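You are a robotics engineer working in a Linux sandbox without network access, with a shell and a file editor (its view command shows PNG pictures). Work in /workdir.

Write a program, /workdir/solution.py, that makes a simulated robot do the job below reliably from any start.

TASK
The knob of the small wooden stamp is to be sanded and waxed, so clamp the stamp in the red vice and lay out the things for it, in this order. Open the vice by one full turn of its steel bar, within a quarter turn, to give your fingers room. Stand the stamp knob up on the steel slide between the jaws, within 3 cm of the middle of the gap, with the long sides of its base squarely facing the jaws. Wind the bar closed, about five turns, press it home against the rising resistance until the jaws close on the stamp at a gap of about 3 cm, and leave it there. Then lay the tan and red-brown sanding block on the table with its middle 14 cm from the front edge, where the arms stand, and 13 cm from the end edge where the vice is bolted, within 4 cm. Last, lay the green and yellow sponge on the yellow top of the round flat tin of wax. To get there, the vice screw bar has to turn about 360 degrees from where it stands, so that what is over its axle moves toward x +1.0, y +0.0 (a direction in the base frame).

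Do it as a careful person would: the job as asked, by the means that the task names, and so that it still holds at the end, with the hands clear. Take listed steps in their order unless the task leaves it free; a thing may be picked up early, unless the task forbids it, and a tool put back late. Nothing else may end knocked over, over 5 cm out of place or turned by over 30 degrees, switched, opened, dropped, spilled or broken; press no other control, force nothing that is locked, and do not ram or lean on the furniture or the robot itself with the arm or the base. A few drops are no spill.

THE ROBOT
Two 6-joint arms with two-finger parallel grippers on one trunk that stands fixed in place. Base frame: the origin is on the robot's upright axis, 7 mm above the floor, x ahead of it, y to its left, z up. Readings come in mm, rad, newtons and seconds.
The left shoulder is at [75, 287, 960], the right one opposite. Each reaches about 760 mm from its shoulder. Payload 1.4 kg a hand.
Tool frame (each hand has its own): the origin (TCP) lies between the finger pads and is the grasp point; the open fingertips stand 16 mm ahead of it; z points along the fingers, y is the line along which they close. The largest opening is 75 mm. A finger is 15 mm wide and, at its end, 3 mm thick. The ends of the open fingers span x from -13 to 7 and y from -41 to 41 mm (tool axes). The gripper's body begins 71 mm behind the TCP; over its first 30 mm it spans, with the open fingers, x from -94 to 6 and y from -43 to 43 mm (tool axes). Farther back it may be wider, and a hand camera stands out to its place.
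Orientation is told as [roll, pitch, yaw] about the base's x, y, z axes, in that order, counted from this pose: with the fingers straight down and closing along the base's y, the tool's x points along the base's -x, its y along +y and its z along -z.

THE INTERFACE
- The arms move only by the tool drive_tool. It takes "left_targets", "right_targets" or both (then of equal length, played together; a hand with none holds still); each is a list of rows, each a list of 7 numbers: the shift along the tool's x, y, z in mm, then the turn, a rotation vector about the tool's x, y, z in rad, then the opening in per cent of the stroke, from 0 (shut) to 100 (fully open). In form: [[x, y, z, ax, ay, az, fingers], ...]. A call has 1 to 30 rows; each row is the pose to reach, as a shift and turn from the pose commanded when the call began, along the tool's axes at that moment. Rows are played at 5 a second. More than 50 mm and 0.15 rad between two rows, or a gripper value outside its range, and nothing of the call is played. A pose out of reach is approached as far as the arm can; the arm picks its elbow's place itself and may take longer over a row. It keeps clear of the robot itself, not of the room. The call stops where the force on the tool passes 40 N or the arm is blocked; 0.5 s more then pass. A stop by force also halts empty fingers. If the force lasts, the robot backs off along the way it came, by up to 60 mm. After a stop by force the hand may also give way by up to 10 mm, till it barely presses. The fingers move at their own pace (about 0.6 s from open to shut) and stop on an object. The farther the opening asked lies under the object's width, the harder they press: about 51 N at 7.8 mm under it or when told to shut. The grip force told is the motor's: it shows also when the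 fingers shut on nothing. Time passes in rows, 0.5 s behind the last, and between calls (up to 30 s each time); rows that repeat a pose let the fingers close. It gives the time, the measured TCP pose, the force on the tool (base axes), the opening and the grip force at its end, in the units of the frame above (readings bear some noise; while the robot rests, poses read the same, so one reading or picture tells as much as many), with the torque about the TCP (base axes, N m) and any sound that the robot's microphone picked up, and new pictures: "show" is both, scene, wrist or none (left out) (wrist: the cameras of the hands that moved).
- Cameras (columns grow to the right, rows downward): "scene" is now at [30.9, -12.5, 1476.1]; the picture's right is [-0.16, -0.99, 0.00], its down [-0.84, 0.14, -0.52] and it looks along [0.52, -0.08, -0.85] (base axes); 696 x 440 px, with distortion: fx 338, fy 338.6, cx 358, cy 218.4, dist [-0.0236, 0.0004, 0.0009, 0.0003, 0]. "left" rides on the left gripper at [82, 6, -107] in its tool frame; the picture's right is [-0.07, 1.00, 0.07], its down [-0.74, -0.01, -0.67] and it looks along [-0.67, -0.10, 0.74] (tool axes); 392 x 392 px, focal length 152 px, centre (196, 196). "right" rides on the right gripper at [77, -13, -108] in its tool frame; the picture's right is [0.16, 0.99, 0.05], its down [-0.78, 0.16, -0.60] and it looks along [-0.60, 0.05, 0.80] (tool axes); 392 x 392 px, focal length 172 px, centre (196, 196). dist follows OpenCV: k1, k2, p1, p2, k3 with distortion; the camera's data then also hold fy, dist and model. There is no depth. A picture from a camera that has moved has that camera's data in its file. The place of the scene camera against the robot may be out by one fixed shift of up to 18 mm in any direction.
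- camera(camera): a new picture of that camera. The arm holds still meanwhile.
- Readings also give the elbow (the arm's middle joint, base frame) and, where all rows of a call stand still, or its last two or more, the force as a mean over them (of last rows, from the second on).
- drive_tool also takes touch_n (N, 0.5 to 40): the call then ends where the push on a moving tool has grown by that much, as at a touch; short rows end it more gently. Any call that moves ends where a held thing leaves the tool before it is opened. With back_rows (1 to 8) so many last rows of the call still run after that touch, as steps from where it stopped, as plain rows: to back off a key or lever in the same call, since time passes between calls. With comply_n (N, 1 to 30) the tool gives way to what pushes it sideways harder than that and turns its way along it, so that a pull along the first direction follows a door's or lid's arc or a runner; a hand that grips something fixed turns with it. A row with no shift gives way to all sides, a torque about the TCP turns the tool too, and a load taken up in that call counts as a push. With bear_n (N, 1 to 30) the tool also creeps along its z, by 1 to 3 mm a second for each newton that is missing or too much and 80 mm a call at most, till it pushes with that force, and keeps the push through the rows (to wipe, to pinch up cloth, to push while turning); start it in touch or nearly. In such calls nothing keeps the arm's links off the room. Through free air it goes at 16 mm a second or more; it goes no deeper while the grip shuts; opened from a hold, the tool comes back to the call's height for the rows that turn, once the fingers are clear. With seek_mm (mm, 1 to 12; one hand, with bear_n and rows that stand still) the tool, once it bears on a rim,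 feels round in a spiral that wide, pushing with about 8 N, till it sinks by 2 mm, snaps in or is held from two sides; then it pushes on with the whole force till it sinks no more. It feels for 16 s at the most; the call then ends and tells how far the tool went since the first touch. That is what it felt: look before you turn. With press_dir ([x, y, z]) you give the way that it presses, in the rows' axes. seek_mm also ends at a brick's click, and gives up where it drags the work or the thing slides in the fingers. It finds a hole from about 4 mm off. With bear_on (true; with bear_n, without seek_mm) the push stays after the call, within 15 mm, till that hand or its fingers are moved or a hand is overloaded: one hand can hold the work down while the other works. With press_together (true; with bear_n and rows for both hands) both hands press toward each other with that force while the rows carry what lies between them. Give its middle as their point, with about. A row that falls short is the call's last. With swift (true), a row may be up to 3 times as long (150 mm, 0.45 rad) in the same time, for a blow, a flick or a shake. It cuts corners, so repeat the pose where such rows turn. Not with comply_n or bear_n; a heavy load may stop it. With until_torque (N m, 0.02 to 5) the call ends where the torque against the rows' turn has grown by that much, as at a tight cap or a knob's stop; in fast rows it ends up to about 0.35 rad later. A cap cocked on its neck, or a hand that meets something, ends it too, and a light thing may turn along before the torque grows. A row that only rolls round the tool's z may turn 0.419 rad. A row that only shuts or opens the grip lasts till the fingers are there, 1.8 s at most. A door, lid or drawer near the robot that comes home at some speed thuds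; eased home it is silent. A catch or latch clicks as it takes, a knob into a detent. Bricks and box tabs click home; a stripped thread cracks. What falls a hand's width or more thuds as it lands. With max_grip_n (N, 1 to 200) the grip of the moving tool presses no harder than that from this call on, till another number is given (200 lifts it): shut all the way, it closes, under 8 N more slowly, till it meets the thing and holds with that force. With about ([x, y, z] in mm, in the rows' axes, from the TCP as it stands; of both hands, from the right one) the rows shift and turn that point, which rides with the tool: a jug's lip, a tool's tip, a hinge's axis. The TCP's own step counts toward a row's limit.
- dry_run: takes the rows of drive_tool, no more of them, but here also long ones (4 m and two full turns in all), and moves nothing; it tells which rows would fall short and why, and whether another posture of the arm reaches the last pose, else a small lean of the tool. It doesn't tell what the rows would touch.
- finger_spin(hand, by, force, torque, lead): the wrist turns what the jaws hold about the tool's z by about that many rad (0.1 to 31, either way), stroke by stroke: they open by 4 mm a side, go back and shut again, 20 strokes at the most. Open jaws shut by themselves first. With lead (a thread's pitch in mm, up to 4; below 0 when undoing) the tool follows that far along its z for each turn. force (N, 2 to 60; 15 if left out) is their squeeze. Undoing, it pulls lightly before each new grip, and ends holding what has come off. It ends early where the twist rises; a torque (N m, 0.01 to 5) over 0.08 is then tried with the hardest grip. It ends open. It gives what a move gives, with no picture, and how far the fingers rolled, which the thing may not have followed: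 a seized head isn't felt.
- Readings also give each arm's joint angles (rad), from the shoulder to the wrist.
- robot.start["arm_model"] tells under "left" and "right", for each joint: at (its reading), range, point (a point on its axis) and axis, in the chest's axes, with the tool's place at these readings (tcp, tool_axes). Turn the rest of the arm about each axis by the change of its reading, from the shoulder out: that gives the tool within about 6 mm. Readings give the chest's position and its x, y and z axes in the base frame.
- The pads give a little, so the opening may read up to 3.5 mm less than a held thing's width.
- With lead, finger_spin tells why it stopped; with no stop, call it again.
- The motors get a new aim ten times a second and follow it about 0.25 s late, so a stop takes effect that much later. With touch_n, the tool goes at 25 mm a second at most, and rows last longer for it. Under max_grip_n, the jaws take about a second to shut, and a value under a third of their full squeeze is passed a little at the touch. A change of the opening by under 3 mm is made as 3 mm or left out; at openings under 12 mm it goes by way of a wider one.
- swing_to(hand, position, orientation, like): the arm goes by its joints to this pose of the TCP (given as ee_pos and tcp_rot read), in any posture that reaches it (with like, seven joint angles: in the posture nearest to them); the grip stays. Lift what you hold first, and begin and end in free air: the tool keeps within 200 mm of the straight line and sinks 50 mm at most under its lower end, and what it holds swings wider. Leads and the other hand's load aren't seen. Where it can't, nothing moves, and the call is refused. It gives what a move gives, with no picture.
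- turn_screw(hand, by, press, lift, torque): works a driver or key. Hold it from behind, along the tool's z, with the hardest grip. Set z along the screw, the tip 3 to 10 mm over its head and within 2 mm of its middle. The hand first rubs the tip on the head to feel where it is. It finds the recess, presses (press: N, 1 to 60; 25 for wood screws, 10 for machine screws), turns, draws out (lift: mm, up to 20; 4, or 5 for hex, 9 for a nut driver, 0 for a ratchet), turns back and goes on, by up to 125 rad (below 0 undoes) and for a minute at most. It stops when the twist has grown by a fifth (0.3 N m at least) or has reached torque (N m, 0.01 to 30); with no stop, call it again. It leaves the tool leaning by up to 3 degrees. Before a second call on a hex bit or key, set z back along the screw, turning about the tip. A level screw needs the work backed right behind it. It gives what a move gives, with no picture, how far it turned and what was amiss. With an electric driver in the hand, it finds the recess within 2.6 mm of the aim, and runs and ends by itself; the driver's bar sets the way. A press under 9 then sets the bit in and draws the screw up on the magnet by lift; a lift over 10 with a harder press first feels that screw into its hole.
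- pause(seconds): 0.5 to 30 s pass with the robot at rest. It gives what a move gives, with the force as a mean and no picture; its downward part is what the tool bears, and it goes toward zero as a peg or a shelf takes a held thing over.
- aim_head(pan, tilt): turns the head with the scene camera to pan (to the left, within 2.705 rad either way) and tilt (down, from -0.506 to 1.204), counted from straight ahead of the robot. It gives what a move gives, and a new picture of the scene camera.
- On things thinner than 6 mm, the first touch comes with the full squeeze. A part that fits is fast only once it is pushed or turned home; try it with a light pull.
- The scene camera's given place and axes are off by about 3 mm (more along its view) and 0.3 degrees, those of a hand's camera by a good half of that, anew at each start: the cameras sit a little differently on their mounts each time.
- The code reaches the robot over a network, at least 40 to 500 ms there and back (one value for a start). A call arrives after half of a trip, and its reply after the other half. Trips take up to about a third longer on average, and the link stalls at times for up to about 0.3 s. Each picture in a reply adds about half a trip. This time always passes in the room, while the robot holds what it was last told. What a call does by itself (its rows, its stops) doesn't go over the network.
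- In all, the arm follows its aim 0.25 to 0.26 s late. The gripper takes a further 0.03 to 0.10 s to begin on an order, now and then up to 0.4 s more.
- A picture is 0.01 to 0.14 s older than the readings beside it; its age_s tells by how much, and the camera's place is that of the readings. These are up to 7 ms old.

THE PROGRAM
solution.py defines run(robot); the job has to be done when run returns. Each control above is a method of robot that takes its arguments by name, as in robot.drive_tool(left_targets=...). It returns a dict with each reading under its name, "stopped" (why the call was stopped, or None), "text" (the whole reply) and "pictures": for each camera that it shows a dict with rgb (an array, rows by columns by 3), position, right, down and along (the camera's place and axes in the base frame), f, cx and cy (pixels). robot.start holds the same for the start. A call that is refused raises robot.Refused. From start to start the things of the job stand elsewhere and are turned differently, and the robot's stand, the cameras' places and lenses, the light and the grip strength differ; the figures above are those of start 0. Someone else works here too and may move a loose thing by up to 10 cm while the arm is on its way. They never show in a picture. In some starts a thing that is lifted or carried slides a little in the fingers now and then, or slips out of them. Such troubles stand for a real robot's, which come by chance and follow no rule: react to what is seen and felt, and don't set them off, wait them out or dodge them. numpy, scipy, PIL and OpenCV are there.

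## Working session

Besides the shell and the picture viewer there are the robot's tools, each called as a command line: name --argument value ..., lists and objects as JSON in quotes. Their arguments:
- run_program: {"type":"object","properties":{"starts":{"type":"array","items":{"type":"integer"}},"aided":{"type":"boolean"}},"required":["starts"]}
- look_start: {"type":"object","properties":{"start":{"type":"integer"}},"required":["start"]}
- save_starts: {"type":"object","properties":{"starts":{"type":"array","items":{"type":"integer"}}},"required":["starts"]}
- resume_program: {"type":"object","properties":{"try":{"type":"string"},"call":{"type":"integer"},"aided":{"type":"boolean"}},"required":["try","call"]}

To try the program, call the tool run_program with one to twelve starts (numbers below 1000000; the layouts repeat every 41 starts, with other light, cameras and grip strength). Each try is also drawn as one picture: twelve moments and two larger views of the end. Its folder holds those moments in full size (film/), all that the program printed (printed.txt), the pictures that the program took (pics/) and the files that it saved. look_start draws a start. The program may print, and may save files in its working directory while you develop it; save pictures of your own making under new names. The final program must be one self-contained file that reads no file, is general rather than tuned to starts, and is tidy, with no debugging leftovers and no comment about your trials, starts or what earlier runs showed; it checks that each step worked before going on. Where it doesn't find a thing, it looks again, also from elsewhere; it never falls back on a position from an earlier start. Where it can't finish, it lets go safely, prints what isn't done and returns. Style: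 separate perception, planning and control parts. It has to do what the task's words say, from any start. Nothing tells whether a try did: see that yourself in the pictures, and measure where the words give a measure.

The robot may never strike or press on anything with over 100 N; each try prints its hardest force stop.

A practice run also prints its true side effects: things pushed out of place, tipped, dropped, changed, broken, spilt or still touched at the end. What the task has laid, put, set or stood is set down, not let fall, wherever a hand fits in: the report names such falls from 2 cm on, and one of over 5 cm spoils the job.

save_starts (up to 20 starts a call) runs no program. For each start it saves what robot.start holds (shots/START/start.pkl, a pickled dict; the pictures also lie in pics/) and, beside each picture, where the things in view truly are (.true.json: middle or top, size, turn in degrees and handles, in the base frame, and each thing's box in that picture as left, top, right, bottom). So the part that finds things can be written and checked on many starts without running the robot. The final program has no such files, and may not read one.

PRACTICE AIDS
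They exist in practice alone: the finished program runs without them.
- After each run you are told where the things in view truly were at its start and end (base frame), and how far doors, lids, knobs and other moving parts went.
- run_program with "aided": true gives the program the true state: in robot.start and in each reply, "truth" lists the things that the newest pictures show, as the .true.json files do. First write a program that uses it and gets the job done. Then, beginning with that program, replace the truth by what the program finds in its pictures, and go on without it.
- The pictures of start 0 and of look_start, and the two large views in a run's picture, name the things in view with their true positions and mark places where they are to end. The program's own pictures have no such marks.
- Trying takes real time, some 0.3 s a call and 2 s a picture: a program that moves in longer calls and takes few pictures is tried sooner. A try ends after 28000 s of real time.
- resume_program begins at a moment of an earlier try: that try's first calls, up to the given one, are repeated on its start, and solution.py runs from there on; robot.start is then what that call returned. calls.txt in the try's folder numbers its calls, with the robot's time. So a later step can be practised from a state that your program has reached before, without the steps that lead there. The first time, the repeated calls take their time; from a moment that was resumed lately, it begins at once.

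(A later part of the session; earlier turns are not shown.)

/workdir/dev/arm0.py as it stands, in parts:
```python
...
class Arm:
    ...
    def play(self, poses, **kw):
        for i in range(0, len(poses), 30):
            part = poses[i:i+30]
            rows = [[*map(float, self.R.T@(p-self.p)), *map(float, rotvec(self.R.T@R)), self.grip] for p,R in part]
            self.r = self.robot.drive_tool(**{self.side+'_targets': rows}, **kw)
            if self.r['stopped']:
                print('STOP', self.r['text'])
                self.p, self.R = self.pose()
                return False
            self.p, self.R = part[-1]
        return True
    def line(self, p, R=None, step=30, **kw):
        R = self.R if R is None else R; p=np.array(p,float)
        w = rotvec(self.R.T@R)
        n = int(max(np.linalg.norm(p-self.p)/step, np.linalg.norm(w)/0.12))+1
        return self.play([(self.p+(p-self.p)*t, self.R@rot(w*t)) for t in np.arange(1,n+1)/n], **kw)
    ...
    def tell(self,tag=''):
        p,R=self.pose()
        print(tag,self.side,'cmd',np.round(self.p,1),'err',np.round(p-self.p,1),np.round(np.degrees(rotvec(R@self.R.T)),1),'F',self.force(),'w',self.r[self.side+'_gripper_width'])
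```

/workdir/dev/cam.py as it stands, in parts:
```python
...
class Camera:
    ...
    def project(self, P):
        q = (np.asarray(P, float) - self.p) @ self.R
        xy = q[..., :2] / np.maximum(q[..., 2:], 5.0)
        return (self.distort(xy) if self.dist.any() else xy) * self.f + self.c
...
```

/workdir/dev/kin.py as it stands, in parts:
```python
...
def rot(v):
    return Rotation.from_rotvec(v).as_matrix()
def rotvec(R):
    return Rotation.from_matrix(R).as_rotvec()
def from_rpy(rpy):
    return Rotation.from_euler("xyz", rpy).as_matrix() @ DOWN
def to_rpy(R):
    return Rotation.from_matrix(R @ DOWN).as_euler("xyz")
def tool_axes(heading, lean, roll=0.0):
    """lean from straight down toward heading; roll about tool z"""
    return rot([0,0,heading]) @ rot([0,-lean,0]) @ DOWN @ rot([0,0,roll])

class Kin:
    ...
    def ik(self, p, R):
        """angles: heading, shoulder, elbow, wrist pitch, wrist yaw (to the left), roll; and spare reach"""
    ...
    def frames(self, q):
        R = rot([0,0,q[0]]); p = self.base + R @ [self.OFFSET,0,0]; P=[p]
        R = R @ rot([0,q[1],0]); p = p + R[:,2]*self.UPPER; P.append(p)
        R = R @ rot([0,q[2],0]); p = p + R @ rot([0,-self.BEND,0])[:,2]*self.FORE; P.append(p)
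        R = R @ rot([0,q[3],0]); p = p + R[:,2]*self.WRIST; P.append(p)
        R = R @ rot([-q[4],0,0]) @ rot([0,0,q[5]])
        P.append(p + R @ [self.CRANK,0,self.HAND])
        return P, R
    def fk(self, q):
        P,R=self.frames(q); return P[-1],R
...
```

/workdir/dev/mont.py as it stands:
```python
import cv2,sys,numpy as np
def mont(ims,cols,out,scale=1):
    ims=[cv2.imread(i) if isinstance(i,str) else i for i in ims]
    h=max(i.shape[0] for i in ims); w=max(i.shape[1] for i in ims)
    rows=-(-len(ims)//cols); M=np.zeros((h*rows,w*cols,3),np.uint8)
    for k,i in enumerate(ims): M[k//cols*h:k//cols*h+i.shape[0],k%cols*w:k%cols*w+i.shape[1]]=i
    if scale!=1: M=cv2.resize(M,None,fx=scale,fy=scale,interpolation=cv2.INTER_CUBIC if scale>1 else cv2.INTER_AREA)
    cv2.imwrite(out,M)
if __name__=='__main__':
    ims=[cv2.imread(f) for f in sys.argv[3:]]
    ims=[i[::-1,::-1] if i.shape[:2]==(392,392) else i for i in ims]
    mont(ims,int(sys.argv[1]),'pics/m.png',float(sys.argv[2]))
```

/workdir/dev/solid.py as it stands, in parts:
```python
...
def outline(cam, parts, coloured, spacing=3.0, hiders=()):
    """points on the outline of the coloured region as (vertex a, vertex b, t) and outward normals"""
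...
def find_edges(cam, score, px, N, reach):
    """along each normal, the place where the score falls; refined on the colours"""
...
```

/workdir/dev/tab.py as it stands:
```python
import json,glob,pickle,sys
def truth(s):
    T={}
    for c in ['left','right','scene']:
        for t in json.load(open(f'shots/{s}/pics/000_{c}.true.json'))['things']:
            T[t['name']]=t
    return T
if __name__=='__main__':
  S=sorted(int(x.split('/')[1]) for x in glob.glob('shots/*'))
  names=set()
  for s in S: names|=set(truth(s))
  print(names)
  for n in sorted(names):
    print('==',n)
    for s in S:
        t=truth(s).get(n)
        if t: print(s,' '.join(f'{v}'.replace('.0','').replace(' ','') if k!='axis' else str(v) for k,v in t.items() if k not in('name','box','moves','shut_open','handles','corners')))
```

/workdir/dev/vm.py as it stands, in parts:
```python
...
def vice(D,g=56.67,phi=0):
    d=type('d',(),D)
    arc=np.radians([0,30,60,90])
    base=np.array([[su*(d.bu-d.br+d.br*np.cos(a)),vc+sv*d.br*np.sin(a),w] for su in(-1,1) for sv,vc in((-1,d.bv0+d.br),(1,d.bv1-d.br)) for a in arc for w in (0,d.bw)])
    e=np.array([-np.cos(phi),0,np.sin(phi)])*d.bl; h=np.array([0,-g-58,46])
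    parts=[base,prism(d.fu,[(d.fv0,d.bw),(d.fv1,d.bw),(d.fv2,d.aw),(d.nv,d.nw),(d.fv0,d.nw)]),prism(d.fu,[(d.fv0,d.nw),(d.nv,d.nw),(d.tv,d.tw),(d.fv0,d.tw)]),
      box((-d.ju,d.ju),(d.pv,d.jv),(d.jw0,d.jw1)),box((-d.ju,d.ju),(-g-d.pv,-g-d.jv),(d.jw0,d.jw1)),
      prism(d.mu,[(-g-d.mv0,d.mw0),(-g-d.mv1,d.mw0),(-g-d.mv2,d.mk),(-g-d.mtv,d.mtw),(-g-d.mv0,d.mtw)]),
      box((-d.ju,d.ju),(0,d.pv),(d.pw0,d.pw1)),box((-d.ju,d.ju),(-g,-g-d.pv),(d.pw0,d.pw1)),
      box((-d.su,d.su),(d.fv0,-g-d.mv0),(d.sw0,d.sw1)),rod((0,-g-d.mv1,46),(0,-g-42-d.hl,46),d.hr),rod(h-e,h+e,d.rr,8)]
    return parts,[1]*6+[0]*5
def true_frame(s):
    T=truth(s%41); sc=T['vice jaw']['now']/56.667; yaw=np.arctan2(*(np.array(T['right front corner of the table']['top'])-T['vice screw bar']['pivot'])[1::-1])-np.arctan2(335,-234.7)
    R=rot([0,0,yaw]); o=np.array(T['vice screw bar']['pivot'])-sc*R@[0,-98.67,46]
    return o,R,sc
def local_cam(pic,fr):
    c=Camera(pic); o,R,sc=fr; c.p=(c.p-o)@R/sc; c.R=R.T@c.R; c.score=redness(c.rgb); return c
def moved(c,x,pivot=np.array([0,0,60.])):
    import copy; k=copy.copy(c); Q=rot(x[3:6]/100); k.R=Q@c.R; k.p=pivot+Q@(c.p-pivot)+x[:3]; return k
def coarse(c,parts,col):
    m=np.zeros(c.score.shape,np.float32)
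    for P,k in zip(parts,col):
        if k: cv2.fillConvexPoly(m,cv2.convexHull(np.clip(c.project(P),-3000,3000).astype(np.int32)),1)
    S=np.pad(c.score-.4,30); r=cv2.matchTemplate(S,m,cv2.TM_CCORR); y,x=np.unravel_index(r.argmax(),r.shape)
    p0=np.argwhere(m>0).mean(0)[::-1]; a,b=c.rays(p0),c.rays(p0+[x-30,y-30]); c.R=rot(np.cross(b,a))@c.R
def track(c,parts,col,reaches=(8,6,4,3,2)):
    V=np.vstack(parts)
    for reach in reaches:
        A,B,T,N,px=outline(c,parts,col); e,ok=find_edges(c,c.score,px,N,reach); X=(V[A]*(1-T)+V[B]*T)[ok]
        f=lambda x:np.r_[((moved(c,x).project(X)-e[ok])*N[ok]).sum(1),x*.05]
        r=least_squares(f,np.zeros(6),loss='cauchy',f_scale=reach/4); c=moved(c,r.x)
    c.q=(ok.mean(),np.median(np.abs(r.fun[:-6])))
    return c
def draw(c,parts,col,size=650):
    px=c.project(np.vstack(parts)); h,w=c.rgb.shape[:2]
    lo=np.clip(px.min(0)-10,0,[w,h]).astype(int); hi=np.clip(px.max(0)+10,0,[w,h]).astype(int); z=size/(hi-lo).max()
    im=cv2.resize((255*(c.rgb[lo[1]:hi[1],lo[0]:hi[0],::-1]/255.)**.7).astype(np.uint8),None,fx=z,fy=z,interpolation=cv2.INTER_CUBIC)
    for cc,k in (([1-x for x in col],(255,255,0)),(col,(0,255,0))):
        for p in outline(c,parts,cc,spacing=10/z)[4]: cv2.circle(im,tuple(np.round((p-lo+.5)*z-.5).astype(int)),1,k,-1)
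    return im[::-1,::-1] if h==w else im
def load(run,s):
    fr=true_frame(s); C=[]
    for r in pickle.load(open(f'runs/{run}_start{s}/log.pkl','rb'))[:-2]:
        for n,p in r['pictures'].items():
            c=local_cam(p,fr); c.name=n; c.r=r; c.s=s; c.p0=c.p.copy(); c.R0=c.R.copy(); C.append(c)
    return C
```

View /workdir/pics/m.png

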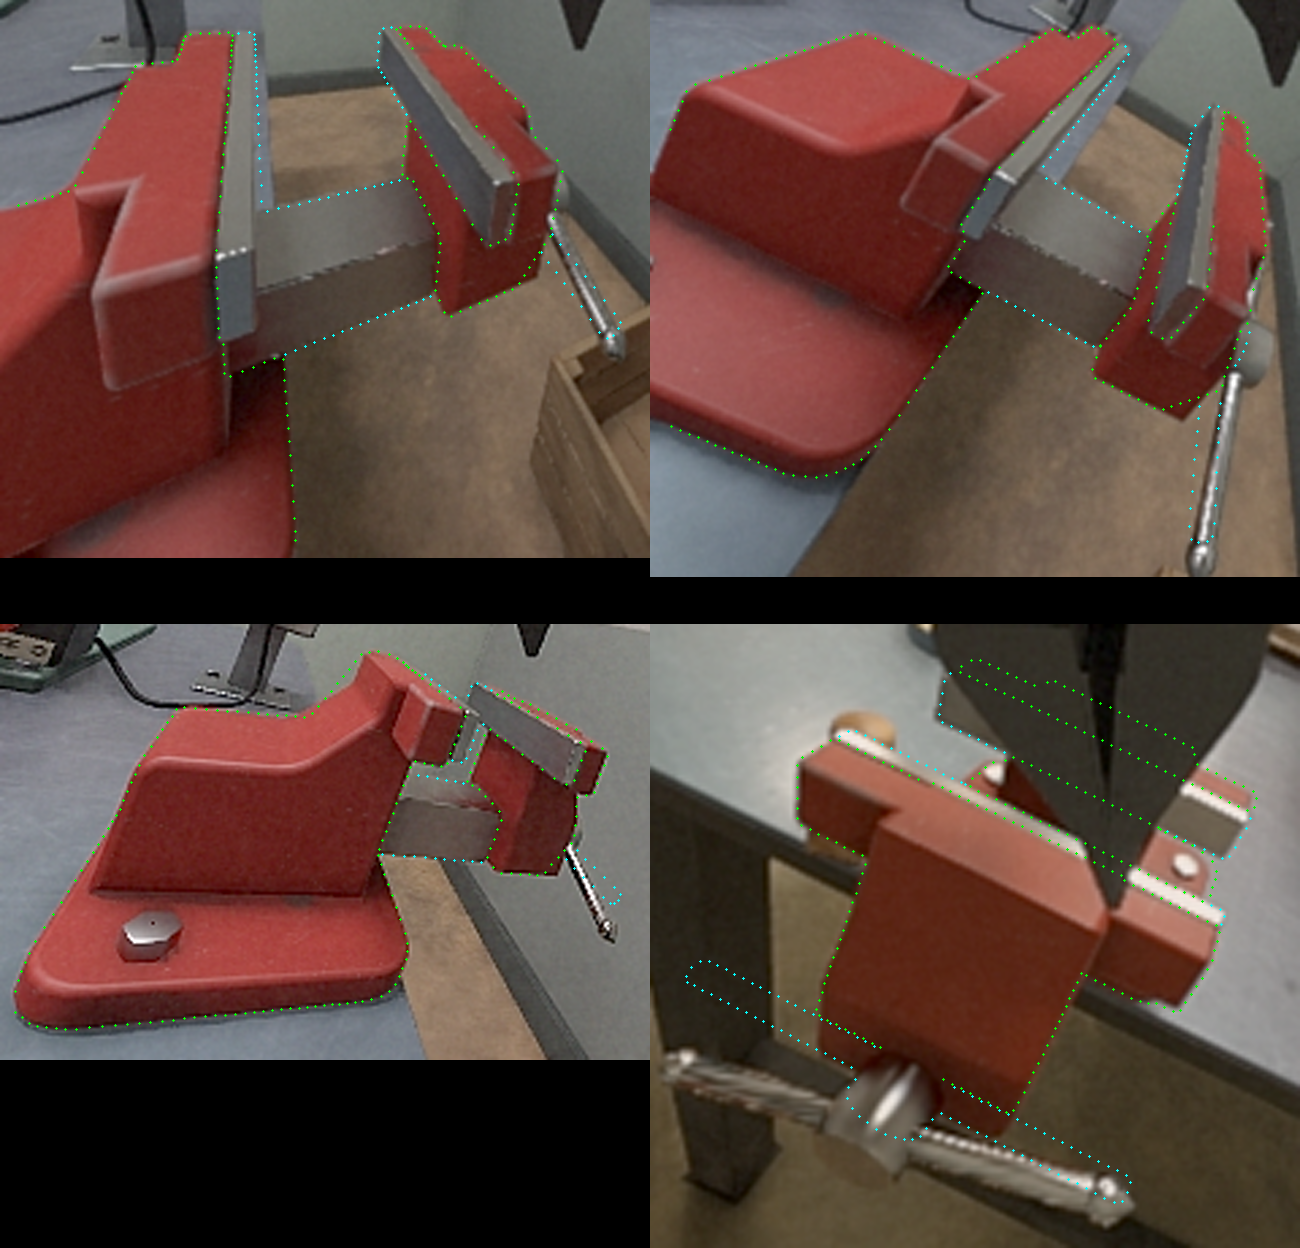

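```bash
cd /workdir; sed -i 's/-g-58,46/-g-71.6,46/; s/-g-42-d.hl/-g-55.4-d.hl/; s/-98.67/-112.07/' dev/vm.py; cat > dev/t4.py <<'E'
from vm import *; from mont import mont
D=json.load(open('dev/vice1.json')); D.update(mv1=55.4,mv2=55.4,mw0=26,mk=60)
C=load('007',2)+load('007',39)+load('007',36)
old=pickle.load(open('dev/C.pkl','rb'))
for c,o in zip(C,old): c.p,c.R=o.p,o.R
C=[c for i,c in enumerate(C) if i not in (13,33)]
parts,col=vice(D)
for s in list(range(44))+[82,83]:
    c=local_cam(pickle.load(open(f'shots/{s}/start.pkl','rb'))['pictures']['scene'],true_frame(s)); c.name='scene'; c.s=s; c.p0=c.p.copy(); c.R0=c.R.copy()
    coarse(c,parts,col); c=track(c,parts,col,(4,3))
    if c.q[0]>.85: C.append(c)
keys=[k for k in D if k not in('hl','bl','rr')]
for reach in (6,5,4,4,3,3,2,2,2,2,2,2):
    parts,col=vice(D); V=np.vstack(parts)
    dV=np.array([np.vstack(vice({**D,k:D[k]+.01})[0])-V for k in keys])/.01
    n=len(keys); Hs=np.eye(n)*.1; gs=np.zeros(n); back=[]; Q=[]
    for c in C:
        A,B,T,N,px=outline(c,parts,col); e,ok=find_edges(c,c.score,px,N,reach if c.name!='scene' else min(reach,4)); A,B,T,N,e=A[ok],B[ok],T[ok],N[ok],e[ok]
        res=lambda k,V:((k.project(V[A]*(1-T)+V[B]*T)-e)*N).sum(1)
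        r=res(c,V); w=1/(1+(r/(reach/3))**2); Q.append((ok.mean(),np.median(abs(r)),np.median(r)))
        Js=np.array([(res(c,V+d*.01)-r)/.01 for d in dV]).T
        def pri(k): return np.r_[(k.p-k.p0)/6,rotvec(k.R@c.R0.T)/(.05 if c.name!='scene' else .004)]
        Jc=np.array([(res(moved(c,x*.01),V)-r)/.01 for x in np.eye(6)]).T; Jp=np.array([(pri(moved(c,x*.01))-pri(c))/.01 for x in np.eye(6)]).T
        Hc=Jc.T*w@Jc+Jp.T@Jp; Hx=Jc.T*w@Js; gc=Jc.T@(w*r)+Jp.T@pri(c); Hi=np.linalg.inv(Hc)
        Hs+=Js.T*w@Js-Hx.T@Hi@Hx; gs+=Js.T@(w*r)-Hx.T@Hi@gc; back.append((Hi,Hx,gc))
    ds=-np.linalg.solve(Hs,gs)
    for k,d in zip(keys,ds): D[k]+=d
    C=[moved(c,-Hi@(gc+Hx@ds)) for c,(Hi,Hx,gc) in zip(C,back)]
print(reach,np.mean(Q,0))
print({k:round(float(v),1) for k,v in D.items()})
json.dump(D,open('dev/vice.json','w'))
pickle.dump(C,open('dev/C2.pkl','wb'))
parts,col=vice(D)
E=[]
for c in C:
    if c.name=='scene':
        o,R,sc=true_frame(c.s); E.append(np.r_[c.s,sc*R@(c.p-c.p0),np.degrees(R@rotvec(c.R@c.R0.T))])
E=np.array(E); np.set_printoptions(suppress=True,precision=1,linewidth=150); print(E[:16]); print(E[-5:]); print(E.mean(0),E.std(0))
mont([draw(C[i],parts,col) for i in (3,11,24,58)],2,'pics/m.png',.8)
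E
time python3 dev/t4.py
```

```text
2 [0.93280223 0.23438328 0.00113316]
{'bu': 84.3, 'bv0': -7.1, 'bv1': 121.6, 'bw': 12.2, 'br': 18.4, 'fu': 37.8, 'fv0': 11.0, 'fv1': 116.8, 'fv2': 115.6, 'aw': 66.4, 'nv': 52.3, 'nw': 76.4, 'tv': 36.2, 'tw': 124.6, 'ju': 70.5, 'jv': 25.6, 'jw0': 97.3, 'jw1': 123.6, 'pv': 8.6, 'pw0': 101.3, 'pw1': 123.3, 'mu': 35.4, 'mv0': 8.1, 'mv1': 55.5, 'mw0': 29.8, 'mk': 65.4, 'mtv': 32.8, 'mtw': 124.3, 'su': 21.5, 'sw0': 27.8, 'sw1': 59.2, 'hr': 14.2, 'hl': 28.0, 'bl': 80.0, 'rr': 4.5, 'mv2': 55.8}
[[ 2.  -4.2 -5.1 -0.3 -0.1  0.1 -0. ]
 [ 2.  -5.7 -4.7  0.  -0.2  0.1  0. ]
 [ 2.  -2.9 -4.8 -0.8 -0.1  0.1 -0. ]
 [39.  -3.  -5.5 -4.4 -0.1  0.1  0. ]
 [39.  -4.3 -4.4 -4.2 -0.1  0.2 -0. ]
 [39.  -1.9 -5.9 -4.7 -0.1  0.1  0. ]
 [36.  -3.6 -6.9 -2.9 -0.1  0.1 -0.1]
 [36.  -2.9 -6.3 -3.8 -0.2  0.1 -0.1]
 [36.  -3.  -6.8 -3.3 -0.1  0.1 -0.1]
 [ 0.  -7.  -2.2 -9.9 -0.1  0.3 -0. ]
 [ 1.  -7.8 -5.  -3.7 -0.   0.2 -0.2]
 [ 2.  -3.1 -5.3 -0.5 -0.1  0.1 -0. ]
 [ 3.  -2.7  4.4 -3.8  0.2  0.1 -0. ]
 [ 4.   6.1 -3.  -7.3  0.  -0.1  0. ]
 [ 5.  -4.4  4.5  1.8 -0.   0.   0. ]
 [ 6.  -5.6  3.3 -3.   0.   0.1  0.1]]
[[41.  -6.9  3.1 -5.2  0.1  0.2  0. ]
 [42.  -3.9 -9.8 -3.2 -0.2  0.1 -0.2]
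 [43.   3.2 -5.  -3.2  0.  -0.  -0.2]
 [82.   2.4  4.6 -4.9 -0.   0.1  0.1]
 [83.  -5.8 -5.7 -4.3 -0.1  0.1 -0.1]]
[24.4 -2.1 -1.4 -4.3 -0.   0.1 -0. ] [17.5  4.3  5.   2.9  0.1  0.1  0.1]
real	0m28.869s
user	0m27.783s
sys	0m1.142s
```

View /workdir/pics/m.png

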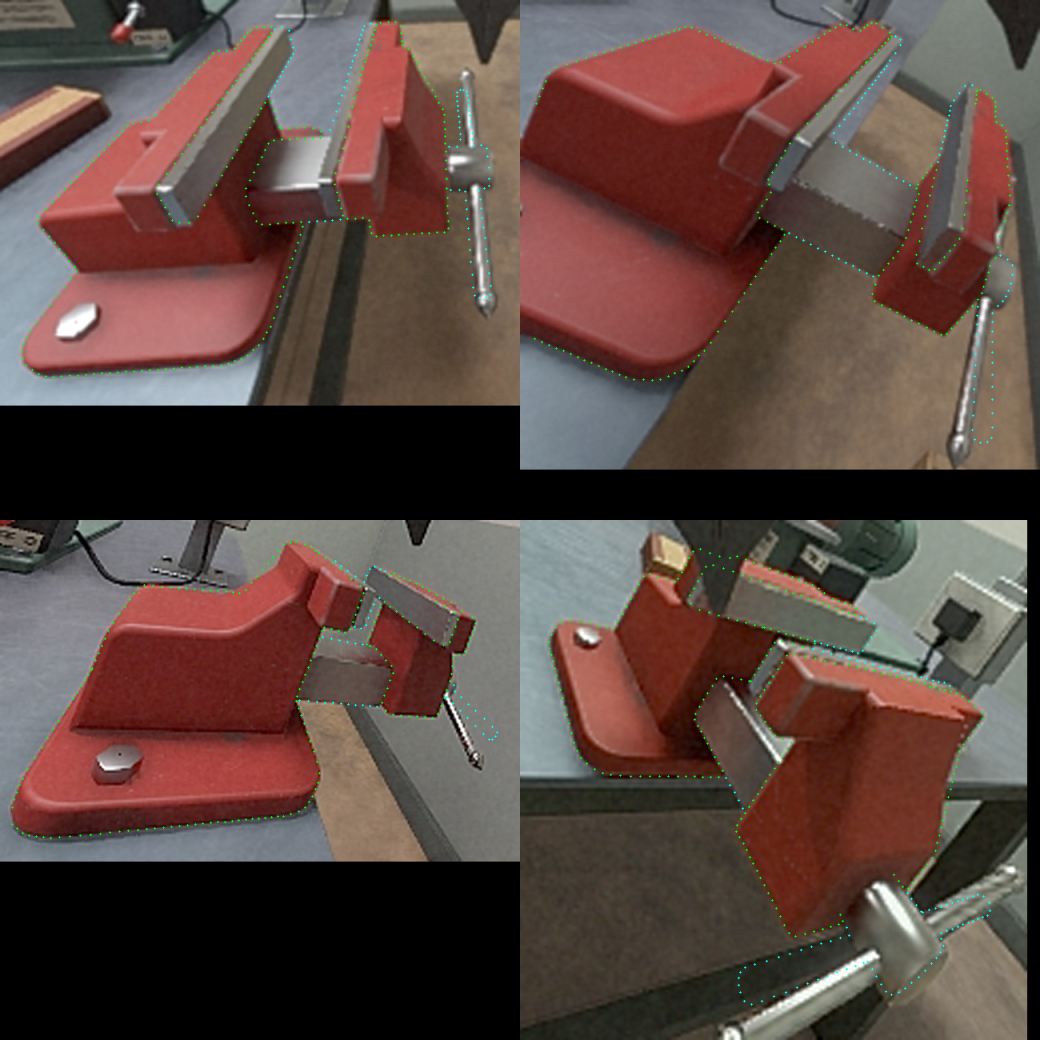

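```bash
cd /workdir
cat > dev/t5.py <<'E'
from vm import *
np.set_printoptions(suppress=True,precision=1,linewidth=170)
C=pickle.load(open('dev/C2.pkl','rb'))
def jac(k,q):
    p,R=k.fk(q); J=[]
    for e in np.eye(6)*1e-5:
        p2,R2=k.fk(q+e); J.append(np.r_[p2-p,rotvec(R2@R.T)]/1e-5)
    return np.array(J).T
for s in (2,39,36):
  o,Rv,sc=true_frame(s)
  for side in ('right','left'):
    k=Kin(side); print(s,side); n=0
    for c in C:
        if c.s!=s or c.name!=side: continue
        r=c.r; p=np.array(r[side+'_ee_pos']); R=from_rpy(r[side+'_tcp_rot']); c0=Camera(r['pictures'][side])
        Q=Rv@c.R@c0.R.T; pt=o+sc*Rv@c.p+Q@(p-c0.p)
        q=k.ik(p,R)[0]; qt=k.ik(pt,Q@R)[0]; qc=k.ik(*r['cmd'][1:])[0]
        n+=1
        if n<=(9 if side=='right' else 4): print(np.degrees(q).astype(int),'dp',pt-p,'dq',np.degrees(qt-q),'track',np.degrees(q-qc))
E
python3 dev/t5.py
```

```text
2 right
[ 1 46 57 51 -1 12] dp [-0.6  0.3  0.8] dq [ 0.7  1.4 -2.9  2.8 -2.4  1.3] track [-0.1 -0.3 -0.2  1.1  0.3 -0.2]
[-14  35  96  19  68 -33] dp [ 1.  -0.2 -2.9] dq [ 0.5  0.3 -1.5  2.5 -2.9  2. ] track [-0.2 -0.3 -0.3  1.2  0.1 -0.7]
[ 3 34 82 35 -1 15] dp [-0.9 -1.1  1.1] dq [ 0.6  0.6 -1.5  2.  -2.5  1.3] track [-0.2 -0.8  0.9  0.   0.3 -0.2]
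[ 20  23 109   0 -41  -2] dp [-3.   4.   3.5] dq [ 1.3  0.6 -1.8  3.  -2.9  1.6] track [ 0.2 -0.6  0.2  0.4 -0.5  0.4]
[ 12  48  59  51 -32  45] dp [0.5 3.3 3.4] dq [ 1.1  1.8 -3.6  3.3 -3.   2. ] track [-0.  -1.1  0.9  0.2 -0.2 -0.1]
[ 2 41 68 35 13 37] dp [ 1.6 -0.1 -0.9] dq [ 0.7  1.6 -3.7  3.7 -2.8  1.2] track [-0.2 -0.4 -0.3  0.9 -0.  -0.1]
[  3  36  82  18  32 -69] dp [-0.6 -1.1 -5.4] dq [ 0.5  1.  -1.8  2.5 -2.3  1.1] track [-0.4 -0.5  0.5  0.8 -0.2  0.1]
[  9  35  68  55  19 -83] dp [-3.  -4.  -0.7] dq [ 0.4  0.6 -1.3  1.9 -2.3  1. ] track [-0.2 -1.1  0.3 -0.1  0.3  0.2]
[ 22  49  59  41 -41   6] dp [-1.   5.1  4.4] dq [ 1.1  2.1 -4.4  4.1 -2.6  1.5] track [ 0.1 -0.5  0.1  0.8  0.3  0.3]
2 left
[-46  53  56  30  39 -65] dp [ 1.8  0.8 -6.4] dq [ 0.7  0.1  0.8 -1.  -2.1  0.6] track [-0.2 -1.   1.   0.4 -0.4 -0.3]
[-40  49  67  12   4   0] dp [ 0.   0.1 -5.1] dq [ 0.5  0.7 -0.6  0.5 -1.8  0.1] track [-0.2 -0.7  0.6  0.9  0.2 -0.3]
[-40  50  63  15  -7  53] dp [ 0.2  1.3 -6.7] dq [ 0.5  0.3  0.6 -0.7 -1.5 -0.1] track [-0.  -1.1  1.2  0.1  0.7 -0.5]
[-48  40  99 -27   4  31] dp [ 1.4  0.3 -4.7] dq [ 0.7  0.5 -0.5  0.8 -2.2  0.3] track [-0.  -0.7  0.7  0.7 -0.3  0.3]
39 right
[ -4   3 102  52 -14  40] dp [-3.9 -2.7  1.6] dq [-1.  -0.7  0.3  0.5  1.1 -0.1] track [ 0.3 -0.5  1.  -1.  -0.2  0.3]
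[-24 -27 153  -7  48   2] dp [-8.  -4.9  2.2] dq [-2.7 -1.5  0.3  2.2  2.5 -0.1] track [-0.  -0.   0.9 -1.5 -0.  -0.5]
[  1  -2 112  46 -17  47] dp [-4.3 -1.4  1.6] dq [-0.8 -0.9  0.4  0.5  1.1 -0. ] track [ 0.2 -0.7  1.4 -1.6 -0.2  0.2]
[  5  15  82  74 -20  55] dp [-4.3 -3.4  1.6] dq [-0.8 -1.4  1.4 -0.5  0.6 -0.2] track [ -0.3  -2.1   5.1  -4.8   2.8 -11.2]
[ -5   1 108  35   2  52] dp [-5.8 -4.9  0.6] dq [-1.3 -1.2  1.2 -0.   1.2 -0.6] track [-1.3  1.6  0.   0.6  7.2 -9.1]
[-5 35 56 76 -1 37] dp [-2.5 -6.4  1.8] dq [-1.2 -0.9  1.2 -0.5  1.1 -0.5] track [ 1.8  1.5  0.6 -0.4  2.5 -7.8]
[ 0 36 59 77  0  3] dp [-1.  -5.2  2.4] dq [-0.9 -0.3  0.   0.2  0.5 -0.2] track [ 1.6  0.2  2.3 -0.7  1.4 -8.2]
[  7   2  98  56  10 -60] dp [-1.7 -4.   1.5] dq [-1.  -0.3 -0.   0.5  0.8 -0.4] track [ -1.4  -0.5   1.3   2.8   5.9 -10.2]
[  3   7 100  52  -4  58] dp [-4.2 -3.9  3.6] dq [-0.9 -0.7 -0.1  1.2  0.7 -0. ] track [ -0.7  -0.4   2.3  -0.6   4.8 -10. ]
39 left
[-48  36  84  -5  -5  28] dp [-12.   -4.7   5.7] dq [-1.9 -1.8  3.6 -4.4  3.9 -4.3] track [ 0.1 -0.1  3.  -2.6  0.2 -0.2]
[-52  41  79  -7   5  38] dp [-15.   -4.7   6.1] dq [-2.2 -1.7  3.5 -4.3  4.2 -4.4] track [-0.1  0.2  2.7 -2.5  0.2 -0.5]
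[-47  51  51  24 -26  82] dp [-9.4 -5.   2. ] dq [-1.8 -2.6  5.4 -5.5  3.7 -4.6] track [-0.2 -1.5  5.  -3.6  0.4 -0.3]
[-54  48  58  13   2  46] dp [-14.9  -4.4   1.7] dq [-2.1 -2.5  5.9 -5.9  4.3 -4.4] track [-0.2 -1.1  4.5 -2.9  0.1  0.1]
36 right
[ 11  45  69   0  26 -56] dp [  3.2   3.3 -10.8] dq [ 0.8  2.2 -3.6  4.2 -2.1 -2.7] track [ 0.  -1.1  3.  -1.6 -0.2  0.4]
[ 12  49  49  29  22 -36] dp [ 1.4 -1.1 -7.7] dq [ 0.7  3.3 -6.1  5.8 -2.5 -3. ] track [-0.3 -1.5  4.7 -2.9  0.3 -0.2]
[ 30  42  73   0 -24 -50] dp [-4.3  3.5 -6.1] dq [ 1.2  1.4 -1.7  2.7 -2.6 -3.3] track [ 0.1 -0.7  3.  -2.  -0.3  0.1]
[ 22  40  64  28  10 -39] dp [-1.6 -0.4 -5.1] dq [ 1.   1.8 -3.2  4.1 -2.9 -3. ] track [ 0.2 -0.6  2.9 -1.9 -0.3 -0.2]
[ 27  30  88   3 -22  26] dp [-2.3 -0.8 -2.4] dq [ 1.1  2.2 -5.4  7.4 -3.1 -2.7] track [ 0.1 -0.3  2.1 -1.9 -0.1 -0.2]
[ 29  44  61  30 -37  49] dp [-3.3 -1.  -2.2] dq [ 0.7  2.6 -5.2  5.3 -1.9 -3.4] track [ 0.  -0.6  2.4 -1.7  0.1  0.1]
[ 27  31  86   5 -24  42] dp [-3.7  0.8 -4.3] dq [ 1.3  1.8 -4.   5.5 -3.2 -3.5] track [ 0.2  0.   1.4 -1.  -0.3  0.2]
[ 24  44  51  28   1 -37] dp [-2.1  1.6 -6.6] dq [ 1.1  2.4 -4.2  4.6 -2.7 -3.1] track [ 0.4 -1.8  3.9 -3.1 -0.6  0.2]
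[17 37 75 10 19 18] dp [ 1.7 -1.1 -8.4] dq [ 0.9  1.9 -3.9  5.1 -3.2 -2.9] track [ 0.1 -0.4  2.7 -2.2 -0.2 -0.2]
36 left
[-12  46  59  23 -38  16] dp [  5.9   4.7 -13.9] dq [ 0.3  4.1 -6.2  5.6  0.8  1.9] track [ 0.3 -0.8  3.2 -2.1  0.1  0.1]
[-19  48  46  40 -24  90] dp [  6.9   1.7 -10.1] dq [  0.1   6.6 -11.7   8.3   0.9   1.8] track [ 0.2 -1.6  4.1 -2.5 -0.3 -0. ]
[-25  43  72  -3   1  47] dp [  8.9   3.9 -13.3] dq [ 0.5  3.5 -5.5  5.2  0.1  1.9] track [-0.1 -0.   2.3 -2.   0.   0.1]
[-23  47  53  23  -4  11] dp [  3.5   4.8 -14.3] dq [ 0.3  3.9 -6.   5.4  0.2  2.1] track [-0.2 -1.1  3.8 -2.3  0.5  0.4]
```

```bash
cd /workdir; cat > dev/t6.py <<'E'
from vm import *
np.set_printoptions(suppress=True,precision=1,linewidth=170)
C=pickle.load(open('dev/C2.pkl','rb'))
def grav(k,q):
    P,R=k.frames(q); out=np.array([np.cos(q[0]),np.sin(q[0]),0])
    m=[(1.5,(P[0]+P[1])/2),(1.0,(P[1]+P[2])/2),(.5,(P[2]+P[3])/2),(1.0,P[3]+R[:,2]*70)]
    return np.array([0]+[sum(a*(x-P[j])@out for a,x in m[j:])/100 for j in range(3)]+[0,0])
for s in (2,39,36):
  o,Rv,sc=true_frame(s)
  for side in ('right','left'):
    k=Kin(side); D=[]
    for c in C:
        if c.s!=s or c.name!=side: continue
        r=c.r; p=np.array(r[side+'_ee_pos']); R=from_rpy(r[side+'_tcp_rot']); c0=Camera(r['pictures'][side])
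        Q=Rv@c.R@c0.R.T; pt=o+sc*Rv@c.p+Q@(p-c0.p); q=k.ik(p,R)[0]
        D.append((q,p,R,pt,Q@R,grav(k,q)))
    print(s,side,'tool rot',np.degrees(np.mean([rotvec(d[2].T@d[4]) for d in D],0)),np.degrees(np.std([rotvec(d[2].T@d[4]) for d in D],0)))
    for name,mask in dict(joint=[1,0,0,0,0],toolrot_world=[0,1,0,1,0],tool=[0,1,1,0,0],joint_toolpos=[1,0,1,0,0],joint_world=[1,0,0,1,0],joint_grav=[1,0,0,0,1],jtg=[1,0,1,0,1],all=[1,1,1,1,1]).items():
        M=np.repeat(mask,[6,3,3,3,6])
        def f(x):
            x=x*M; e=[]
            for q,p,R,pt,Rt,g in D:
                p2,R2=k.fk(q+np.radians(x[:6]+g*x[15:])); p2=p2+R2@x[9:12]+x[12:15]; R2=R2@rot(np.radians(x[6:9]))
                e+=[*(p2-pt),*np.degrees(rotvec(R2@Rt.T))*3]
            return np.r_[e,x*.03]
        r=least_squares(f,np.zeros(21),loss='soft_l1'); e=r.fun[:-21].reshape(-1,6)
        print('   %14s'%name,'pos',e[:,:3].std(0),'rot %.2f'%(e[:,3:].std()/3),r.x[M>0] if name in('joint','joint_grav','jtg') else '')
E
python3 dev/t6.py
```

```text
2 right tool rot [1.3 0.1 0.7] [1.3 1.7 0.8]
            joint pos [1.5 2.1 0.9] rot 0.24 [ 0.8  0.8 -1.8  2.2 -2.7  1.4]
    toolrot_world pos [1.5 2.7 2.9] rot 1.39 
             tool pos [1.3 2.1 2.9] rot 1.39 
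    joint_toolpos pos [1.1 1.  0.9] rot 0.25 
      joint_world pos [1.1 1.8 1.1] rot 0.24 
       joint_grav pos [1.2 2.2 1. ] rot 0.21 [ 0.8  0.6 -0.2  1.6 -2.7  1.4 -0.   0.  -0.3  1.   0.   0. ]
              jtg pos [1. 1. 1.] rot 0.22 [ 0.7  1.2 -0.6  1.4 -2.7  1.3 -1.3  0.8 -3.9 -0.  -0.  -0.2  0.5  0.   0. ]
              all pos [0.9 0.9 0.8] rot 0.22 
2 left tool rot [ 1.1  0.5 -0. ] [0.5 1.  0.3]
            joint pos [0.8 0.6 0.9] rot 0.21 [ 0.6  0.5 -0.2  0.2 -2.   0.2]
    toolrot_world pos [1.4 0.7 1.2] rot 0.66 
             tool pos [1.8 2.1 1.2] rot 0.66 
    joint_toolpos pos [0.7 0.5 0.5] rot 0.21 
      joint_world pos [0.7 0.7 0.8] rot 0.20 
       joint_grav pos [0.7 0.7 0.8] rot 0.19 [ 0.6  0.2 -1.4 -0.6 -2.   0.2  0.   0.   0.2  0.6  0.   0. ]
              jtg pos [0.7 0.6 0.4] rot 0.20 [ 0.6 -0.3 -0.2 -0.6 -2.   0.2 -0.4 -0.9  1.4  0.   0.   0.1  0.5  0.   0. ]
              all pos [0.7 0.5 0.4] rot 0.18 
39 right tool rot [-0.2  0.2  0.7] [0.3 0.4 0.3]
            joint pos [1.9 1.4 1.1] rot 0.28 [-0.9 -0.6  0.4  0.3  0.8 -0.2]
    toolrot_world pos [2.  1.3 0.8] rot 0.32 
             tool pos [2.2 1.1 1.5] rot 0.32 
    joint_toolpos pos [0.8 0.6 1.3] rot 0.27 
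      joint_world pos [1.1 1.3 0.8] rot 0.27 
       joint_grav pos [1.4 1.6 0.9] rot 0.25 [-0.9 -1.4  0.6 -0.3  0.8 -0.2 -0.   0.1 -0.   1.1  0.   0. ]
              jtg pos [0.8 0.7 1.1] rot 0.26 [-0.8 -0.5  3.5 -0.8  0.7 -0.  -0.9 -1.2 -4.8 -0.   0.  -0.4  0.5  0.   0. ]
              all pos [0.9 0.7 0.7] rot 0.23 
39 left tool rot [-1.6 -1.2 -3.1] [1.8 1.4 0.7]
            joint pos [1.7 2.6 1.6] rot 0.22 [-2.  -2.3  4.6 -4.6  3.8 -4.4]
    toolrot_world pos [1.8 1.6 2. ] rot 1.41 
             tool pos [3.7 2.7 7.1] rot 1.41 
    joint_toolpos pos [1.6 1.7 1.8] rot 0.22 
      joint_world pos [1.6 0.7 1.1] rot 0.25 
       joint_grav pos [1.5 2.4 0.7] rot 0.28 [ -2.   -1.3 -17.7   0.4   3.8  -4.3   0.   -0.1   3.5  -3.6   0.    0. ]
              jtg pos [1.1 1.8 0.9] rot 0.28 [ -2.1  -1.1 -16.3   0.6   3.8  -4.3   2.   -0.2  -3.   -0.   -0.    3.   -3.3   0.    0. ]
              all pos [0.8 0.7 0.5] rot 0.19 
36 right tool rot [ 1.6  1.9 -3.9] [1.6 1.6 1.4]
            joint pos [1.9 1.6 1.3] rot 0.35 [ 0.9  2.1 -3.9  4.7 -2.8 -3.1]
    toolrot_world pos [2.9 1.7 2.5] rot 1.62 
             tool pos [2.8 3.3 2.9] rot 1.62 
    joint_toolpos pos [1.8 1.2 0.6] rot 0.35 
      joint_world pos [1.2 1.4 1.3] rot 0.34 
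       joint_grav pos [1.4 1.6 1.1] rot 0.36 [ 0.9  1.5 -0.7  1.2 -2.8 -3.1  0.   0.1 -0.5  2.9  0.   0. ]
              jtg pos [1.6 1.2 0.7] rot 0.34 [ 0.8  2.5  0.7  1.4 -2.7 -3.2 -2.1  1.2 -3.5 -0.   0.  -0.8  2.4  0.   0. ]
              all pos [1.  0.9 0.7] rot 0.31 
36 left tool rot [-0.3  2.5  1.9] [1.9 0.7 1.6]
            joint pos [2.2 1.7 1.5] rot 0.52 [ 0.4  3.2 -4.7  4.6  0.3  2.1]
    toolrot_world pos [2.4 1.6 2.4] rot 1.37 
             tool pos [2.5 2.7 3.9] rot 1.37 
    joint_toolpos pos [1.2 0.9 1. ] rot 0.51 
      joint_world pos [1.5 1.  1.5] rot 0.51 
       joint_grav pos [2.3 1.7 1.3] rot 0.52 [ 0.4  4.3 -9.5  5.8  0.3  2.1 -0.  -0.1  0.8 -0.9  0.   0. ]
              jtg pos [1.1 1.  0.5] rot 0.53 [  0.1   2.2 -10.4   5.6   0.4   1.9   0.9   3.7   2.3  -0.    0.1   0.9  -0.6   0.    0. ]
              all pos [0.5 0.8 0.4] rot 0.36 
```

```bash
cd /workdir
cat > dev/e4.py <<'E'
def extra(r):
    return [l for l in r['text'].split('\n') if not l.startswith(('left_','right_','chest','head pan'))], r['stopped']
def run(robot):
    L,A=Arm(robot,'left'),Arm(robot,'right')
    log=[]
    def swing(a,p,R):
        try:
            a.r=robot.swing_to(hand=a.side,position=list(map(float,p)),orientation=list(map(float,to_rpy(R)))); a.p,a.R=np.array(p,float),R
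            print('swing',extra(a.r)); a.tell()
        except robot.Refused as e: print('refused',e)
    swing(L,L.p,L.R); swing(A,A.p,A.R)
    swing(L,[330,120,1080],tool_axes(-1.2,1.0))
    A.grip=0; A.line(A.p)
    for p,R in (([430,-70,1020],tool_axes(0.2,1.57)),([430,-70,1020],tool_axes(0.2,1.57,1.57)),([430,-70,1020],tool_axes(0.2,1.57,-1.57)),([400,-10,1000],tool_axes(1.7,1.57))):
        swing(A,p,R); r=robot.camera(camera='left'); log.append(r)
    swing(L,[330,400,1080],tool_axes(0,0.3))
    swing(A,[600,-400,950],tool_axes(0,1.2))
    print('dry',robot.dry_run(right_targets=[[0,0,150,0,0,0,0],[0,0,300,0,0,0,0]]))
    A.line([900,-400,950]); print(extra(A.r), set(A.r)-set(robot.start)); A.tell()
    A.line([600,-400,950]); print(extra(A.r)); A.tell()
    swing(A,[400,-400,1000],tool_axes(0,0.3))
    swing(L,[380,120,790],tool_axes(0,0.3)); L.grip=0; L.line(L.p)
    for z in (770,760,750,745,740,735,730,720,710): L.line([380,120,z]); L.tell()
    L.line([380,120,790]); L.tell()
    L.line([380,120,700],step=10,touch_n=6); print(extra(L.r)); L.tell()
    L.line(L.p+[0,0,40]); L.tell()
    pickle.dump(log,open('log.pkl','wb'))
E
sed -i "s/print('STOP', self.r\['text'\])/print('STOP', self.r['stopped'])/" dev/arm0.py; cat dev/kin.py dev/cam.py dev/arm0.py dev/e4.py > solution.py
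```

```text
(no output)
```

run_program --starts '[2]' --aided true

```text
start 2: the program ran to its end; ended at 35 s after 32 calls; force stops 0; side effects: none; picture: runs/008_start2/film.png
truly, at the start (base frame, mm): vice screw bar middle [636.0, -279.0, 771.0], turned to 3400.0 degrees (shut 0.0, open 200.0); grade stamp middle [514.0, -14.0, 764.0], turned -163.0 degrees; vice jaw middle [639.0, -209.0, 794.0], slid to 53.6 (shut 0.0, open 76.0); sanding block middle [733.0, 88.0, 741.0], turned 160.0 degrees; right front corner of the table top [426.0, 61.0, 728.0], turned -92.0 degrees; scouring sponge middle [544.0, 149.0, 743.0]; tin of table wax middle [398.0, 140.0, 738.0], turned -11.0 degrees
truly, at the end (base frame, mm): vice screw bar middle [636.0, -279.0, 771.0], turned to 3400.0 degrees (shut 0.0, open 200.0); grade stamp middle [514.0, -14.0, 764.0], turned -163.0 degrees; vice jaw middle [639.0, -209.0, 794.0], slid to 53.6 (shut 0.0, open 76.0); sanding block middle [733.0, 88.0, 741.0], turned 160.0 degrees; right front corner of the table top [426.0, 61.0, 728.0], turned -92.0 degrees; scouring sponge middle [544.0, 149.0, 743.0]; tin of table wax middle [398.0, 140.0, 738.0], turned -11.0 degrees; moisture meter middle [614.0, 275.0, 740.0], turned -101.0 degrees
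truly, parts that move: vice screw bar turns from 0 (shut) to 200 (open) degrees: 3400 at the start, 3400 to 3400 on the way, 3400 at the end; vice jaw slides from 0 (shut) to 76 (open) mm: 53.6 at the start, 53.6 to 53.6 on the way, 53.6 at the end; moisture meter power key slides from 0 (shut) to 1 (open) mm: -0 at the start, -0 to -0 on the way, -0 at the end
ght hand out of reach, approached as far as the arm can: row 7 (row 7: the arm is stretched; short by 9.0 mm and 0.0 rad)', "right joints allow a turn about the tool's z of: [0.175, -1.92]"], None) {"right joints allow a turn about the tool's z of", 'right hand out of reach, approached as far as the arm can'}
 right cmd [ 900. -400.  950.] err [-119.5   -1.8   -4.6] [-0.2  0.6  0.2] F [-1.9 -0.1  1.4] w 0.0
(['clock: 18.7', "right joints allow a turn about the tool's z of: [2.094, -1.92]"], None)
 right cmd [ 600. -400.  950.] err [-116.3    0.5   -4. ] [ 0.4  0.9 -0.2] F [ 6.2 -1.3  0. ] w 0.0
swing (['clock: 20.1'], None)
 right cmd [ 400. -400. 1000.] err [-0.9  0.3 -0.1] [ 0.2 -0.1 -0.5] F [-2.6  1.7 -2.7] w 0.0
swing (['clock: 21.4'], None)
 left cmd [380. 120. 790.] err [ 4.4 -4.3  6.3] [-0.8 -0.7 -0.2] F [ 0.3 -0.5  3.4] w 75.0
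 left cmd [380. 120. 770.] err [ 1.1 -2.6  4.4] [-0.5 -0.2 -0.2] F [-1.2 -0.8  3.2] w 0.0
 left cmd [380. 120. 760.] err [ 0.6 -2.3  4.4] [-0.5 -0.1 -0.2] F [ 0.  -1.2  2.4] w 0.0
 left cmd [380. 120. 750.] err [ 0.4 -2.1 13.7] [-0.5 -0.1 -0.2] F [-1.9  0.5  9.1] w 0.0
 left cmd [380. 120. 745.] err [ 0.4 -2.3 18.4] [-0.5 -0.1 -0.2] F [-3.7  1.8 13.4] w 0.0
 left cmd [380. 120. 740.] err [ 0.5 -2.3 23.1] [-0.5 -0.1 -0.3] F [-7.1  2.3 17.2] w 0.0
 left cmd [380. 120. 735.] err [ 0.4 -2.5 27.9] [-0.4 -0.1 -0.2] F [-7.   3.7 19.8] w 0.0
 left cmd [380. 120. 730.] err [ 0.6 -2.4 32.6] [-0.4 -0.1 -0.4] F [-8.9  4.3 23.8] w 0.0
 left cmd [380. 120. 720.] err [ 0.1 -2.1 41. ] [-0.3  0.2 -0.5] F [-10.3   6.1  30.6] w 0.0
 left cmd [380. 120. 710.] err [-0.7 -1.4 48.1] [ 0.1  0.8 -0.7] F [-12.4   6.8  36.5] w 0.0
 left cmd [380. 120. 790.] err [-6.7  1.7 -7.3] [ 0.4  1.5 -0.4] F [-0.6  0.6 -2.7] w 0.0
STOP stopped in row 5 (left hand): the force on the tool changed by as much as was asked; the commanded pose now lies on the row's line, as far along as the tool got
(['clock: 33.6', "left joints allow a turn about the tool's z of: [2.618, -1.571]", "stopped in row 5 (left hand): the force on the tool changed by as much as was asked; the commanded pose now lies on the row's line, as far along as the tool got"], "stopped in row 5 (left hand): the force on the tool changed by as much as was asked; the commanded pose now lies on the row's line, as far along as the tool got")
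 left cmd [380.8 116.8 764.7] err [0. 0. 0.] [0. 0. 0.] F [0.  0.3 1.6] w 0.0
 left cmd [380.8 116.8 804.7] err [-2.2  2.1 -5.1] [0.3 0.5 0. ] F [-0.6  0.  -2.7] w 0.0
```

```bash
cd /workdir; d=$(ls -d runs/* | tail -1); head -c 2500 $d/printed.txt; python3 - $d <<'E'
import sys,glob,cv2,numpy as np
sys.path.insert(0,'dev'); from mont import mont
F=sorted(glob.glob(sys.argv[1]+'/pics/*_left.png'))[1:]
mont([(255*(cv2.imread(f)[::-1,::-1][170:330,110:330]/255)**.55).astype(np.uint8) for f in F],2,'pics/m.png',2.6)
E
```

```text
swing (['clock: 0.8'], None)
 left cmd [ 267.    61.6 1003.4] err [0. 0. 0.] [0. 0. 0.] F [ 0.4  0.9 -0.6] w 75.0
swing (['clock: 1.6'], None)
 right cmd [ 242.5 -491.6 1001.5] err [0.1 0.  0. ] [0. 0. 0.] F [-1.7  0.6 -0.1] w 75.0
swing (['clock: 2.9'], None)
 left cmd [ 330.  120. 1080.] err [ 1.2 -0.2 -0.7] [0.3 0.4 0.4] F [ 3.7 -1.2  3.6] w 75.0
swing (['clock: 5.9'], None)
 right cmd [ 430.  -70. 1020.] err [ 2.   1.6 -3.2] [-0.6  0.5  0.3] F [ 4.2  2.9 -1.1] w 0.0
swing (['clock: 7.3'], None)
 right cmd [ 430.  -70. 1020.] err [0.7 1.2 3.9] [-0.  -0.2 -0.3] F [1.  1.8 0.6] w 0.0
swing (['clock: 9.4'], None)
 right cmd [ 430.  -70. 1020.] err [-0.4 -1.9 -0.7] [0.3 0.1 0.4] F [-1.5 -3.5 -0.4] w 0.0
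swing (['clock: 11.0'], None)
 right cmd [ 400.  -10. 1000.] err [-1.4  0.1  0.1] [-0.1 -0.3 -0.1] F [-6.3 -1.3  0.6] w 0.0
swing (['clock: 12.4'], None)
 left cmd [ 330.  400. 1080.] err [-0.5 -1.3  0.7] [-0.  -0.5 -0.3] F [-3.  -3.4 -3.9] w 75.0
swing (['clock: 13.7'], None)
 right cmd [ 600. -400.  950.] err [-1.8 -2.2  3. ] [-0.  -0.3 -0.3] F [-2.8  0.5  1.1] w 0.0
dry {'stopped': None, 'text': 'right hand would fall short: row 2 (row 2: the arm is stretched; short by 93.0 mm and 0.0 rad; no clear posture reaches the last pose from here)', 'right hand would fall short': 'row 2 (row 2: the arm is stretched; short by 93.0 mm and 0.0 rad; no clear posture reaches the last pose from here)', 'truth': [{'name': 'vice screw bar', 'centre': [636.0, -279.0, 771.0], 'handles': [[636.0, -281.0, 771.0]], 'moves': 'turns', 'axis': [0.04, 1.0, 0.0], 'pivot': [637.0, -264.0, 771.0], 'now': 3400.0, 'shut_open': [0.0, 200.0]}, {'name': 'grade stamp', 'centre': [514.0, -14.0, 764.0], 'size': [49.0, 28.0, 72.0], 'yaw': -163.0, 'tilt': 0, 'foot_top_z': [728.0, 800.0]}, {'name': 'vice jaw', 'centre': [639.0, -209.0, 794.0], 'moves': 'slides', 'axis': [-0.04, -1.0, 0.0], 'now': 53.6, 'shut_open': [0.0, 76.0]}, {'name': 'sanding block', 'centre': [733.0, 88.0, 741.0], 'size': [98.0, 58.0, 27.0], 'yaw': 160.0, 'tilt': 0, 'foot_top_z': [728.0, 755.0]}, {'name': 'right front corner of the table', 'top': [426.0, 61.0, 728.0], 'size': [425.0, 236.0], 'yaw': -92.0}, {'name': 'scouring sponge', 'centre': [544.0, 149.0, 743.0], 'corners': [[593.0, 163.0, 744.0], [512.0, 189.0, 755.0], [495.0, 135.0, 731.0], [576.0, 109.0, 731.0]], 'top_z': 758.0}, {'name': 'tin of table wax', 'centre': [398.0, 140.0, 738.0], 'size': [91.0, 91.0, 20.0], 'yaw': -11.0, 'tilt': 0, 'foot_top_z': [728.0, 74
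```

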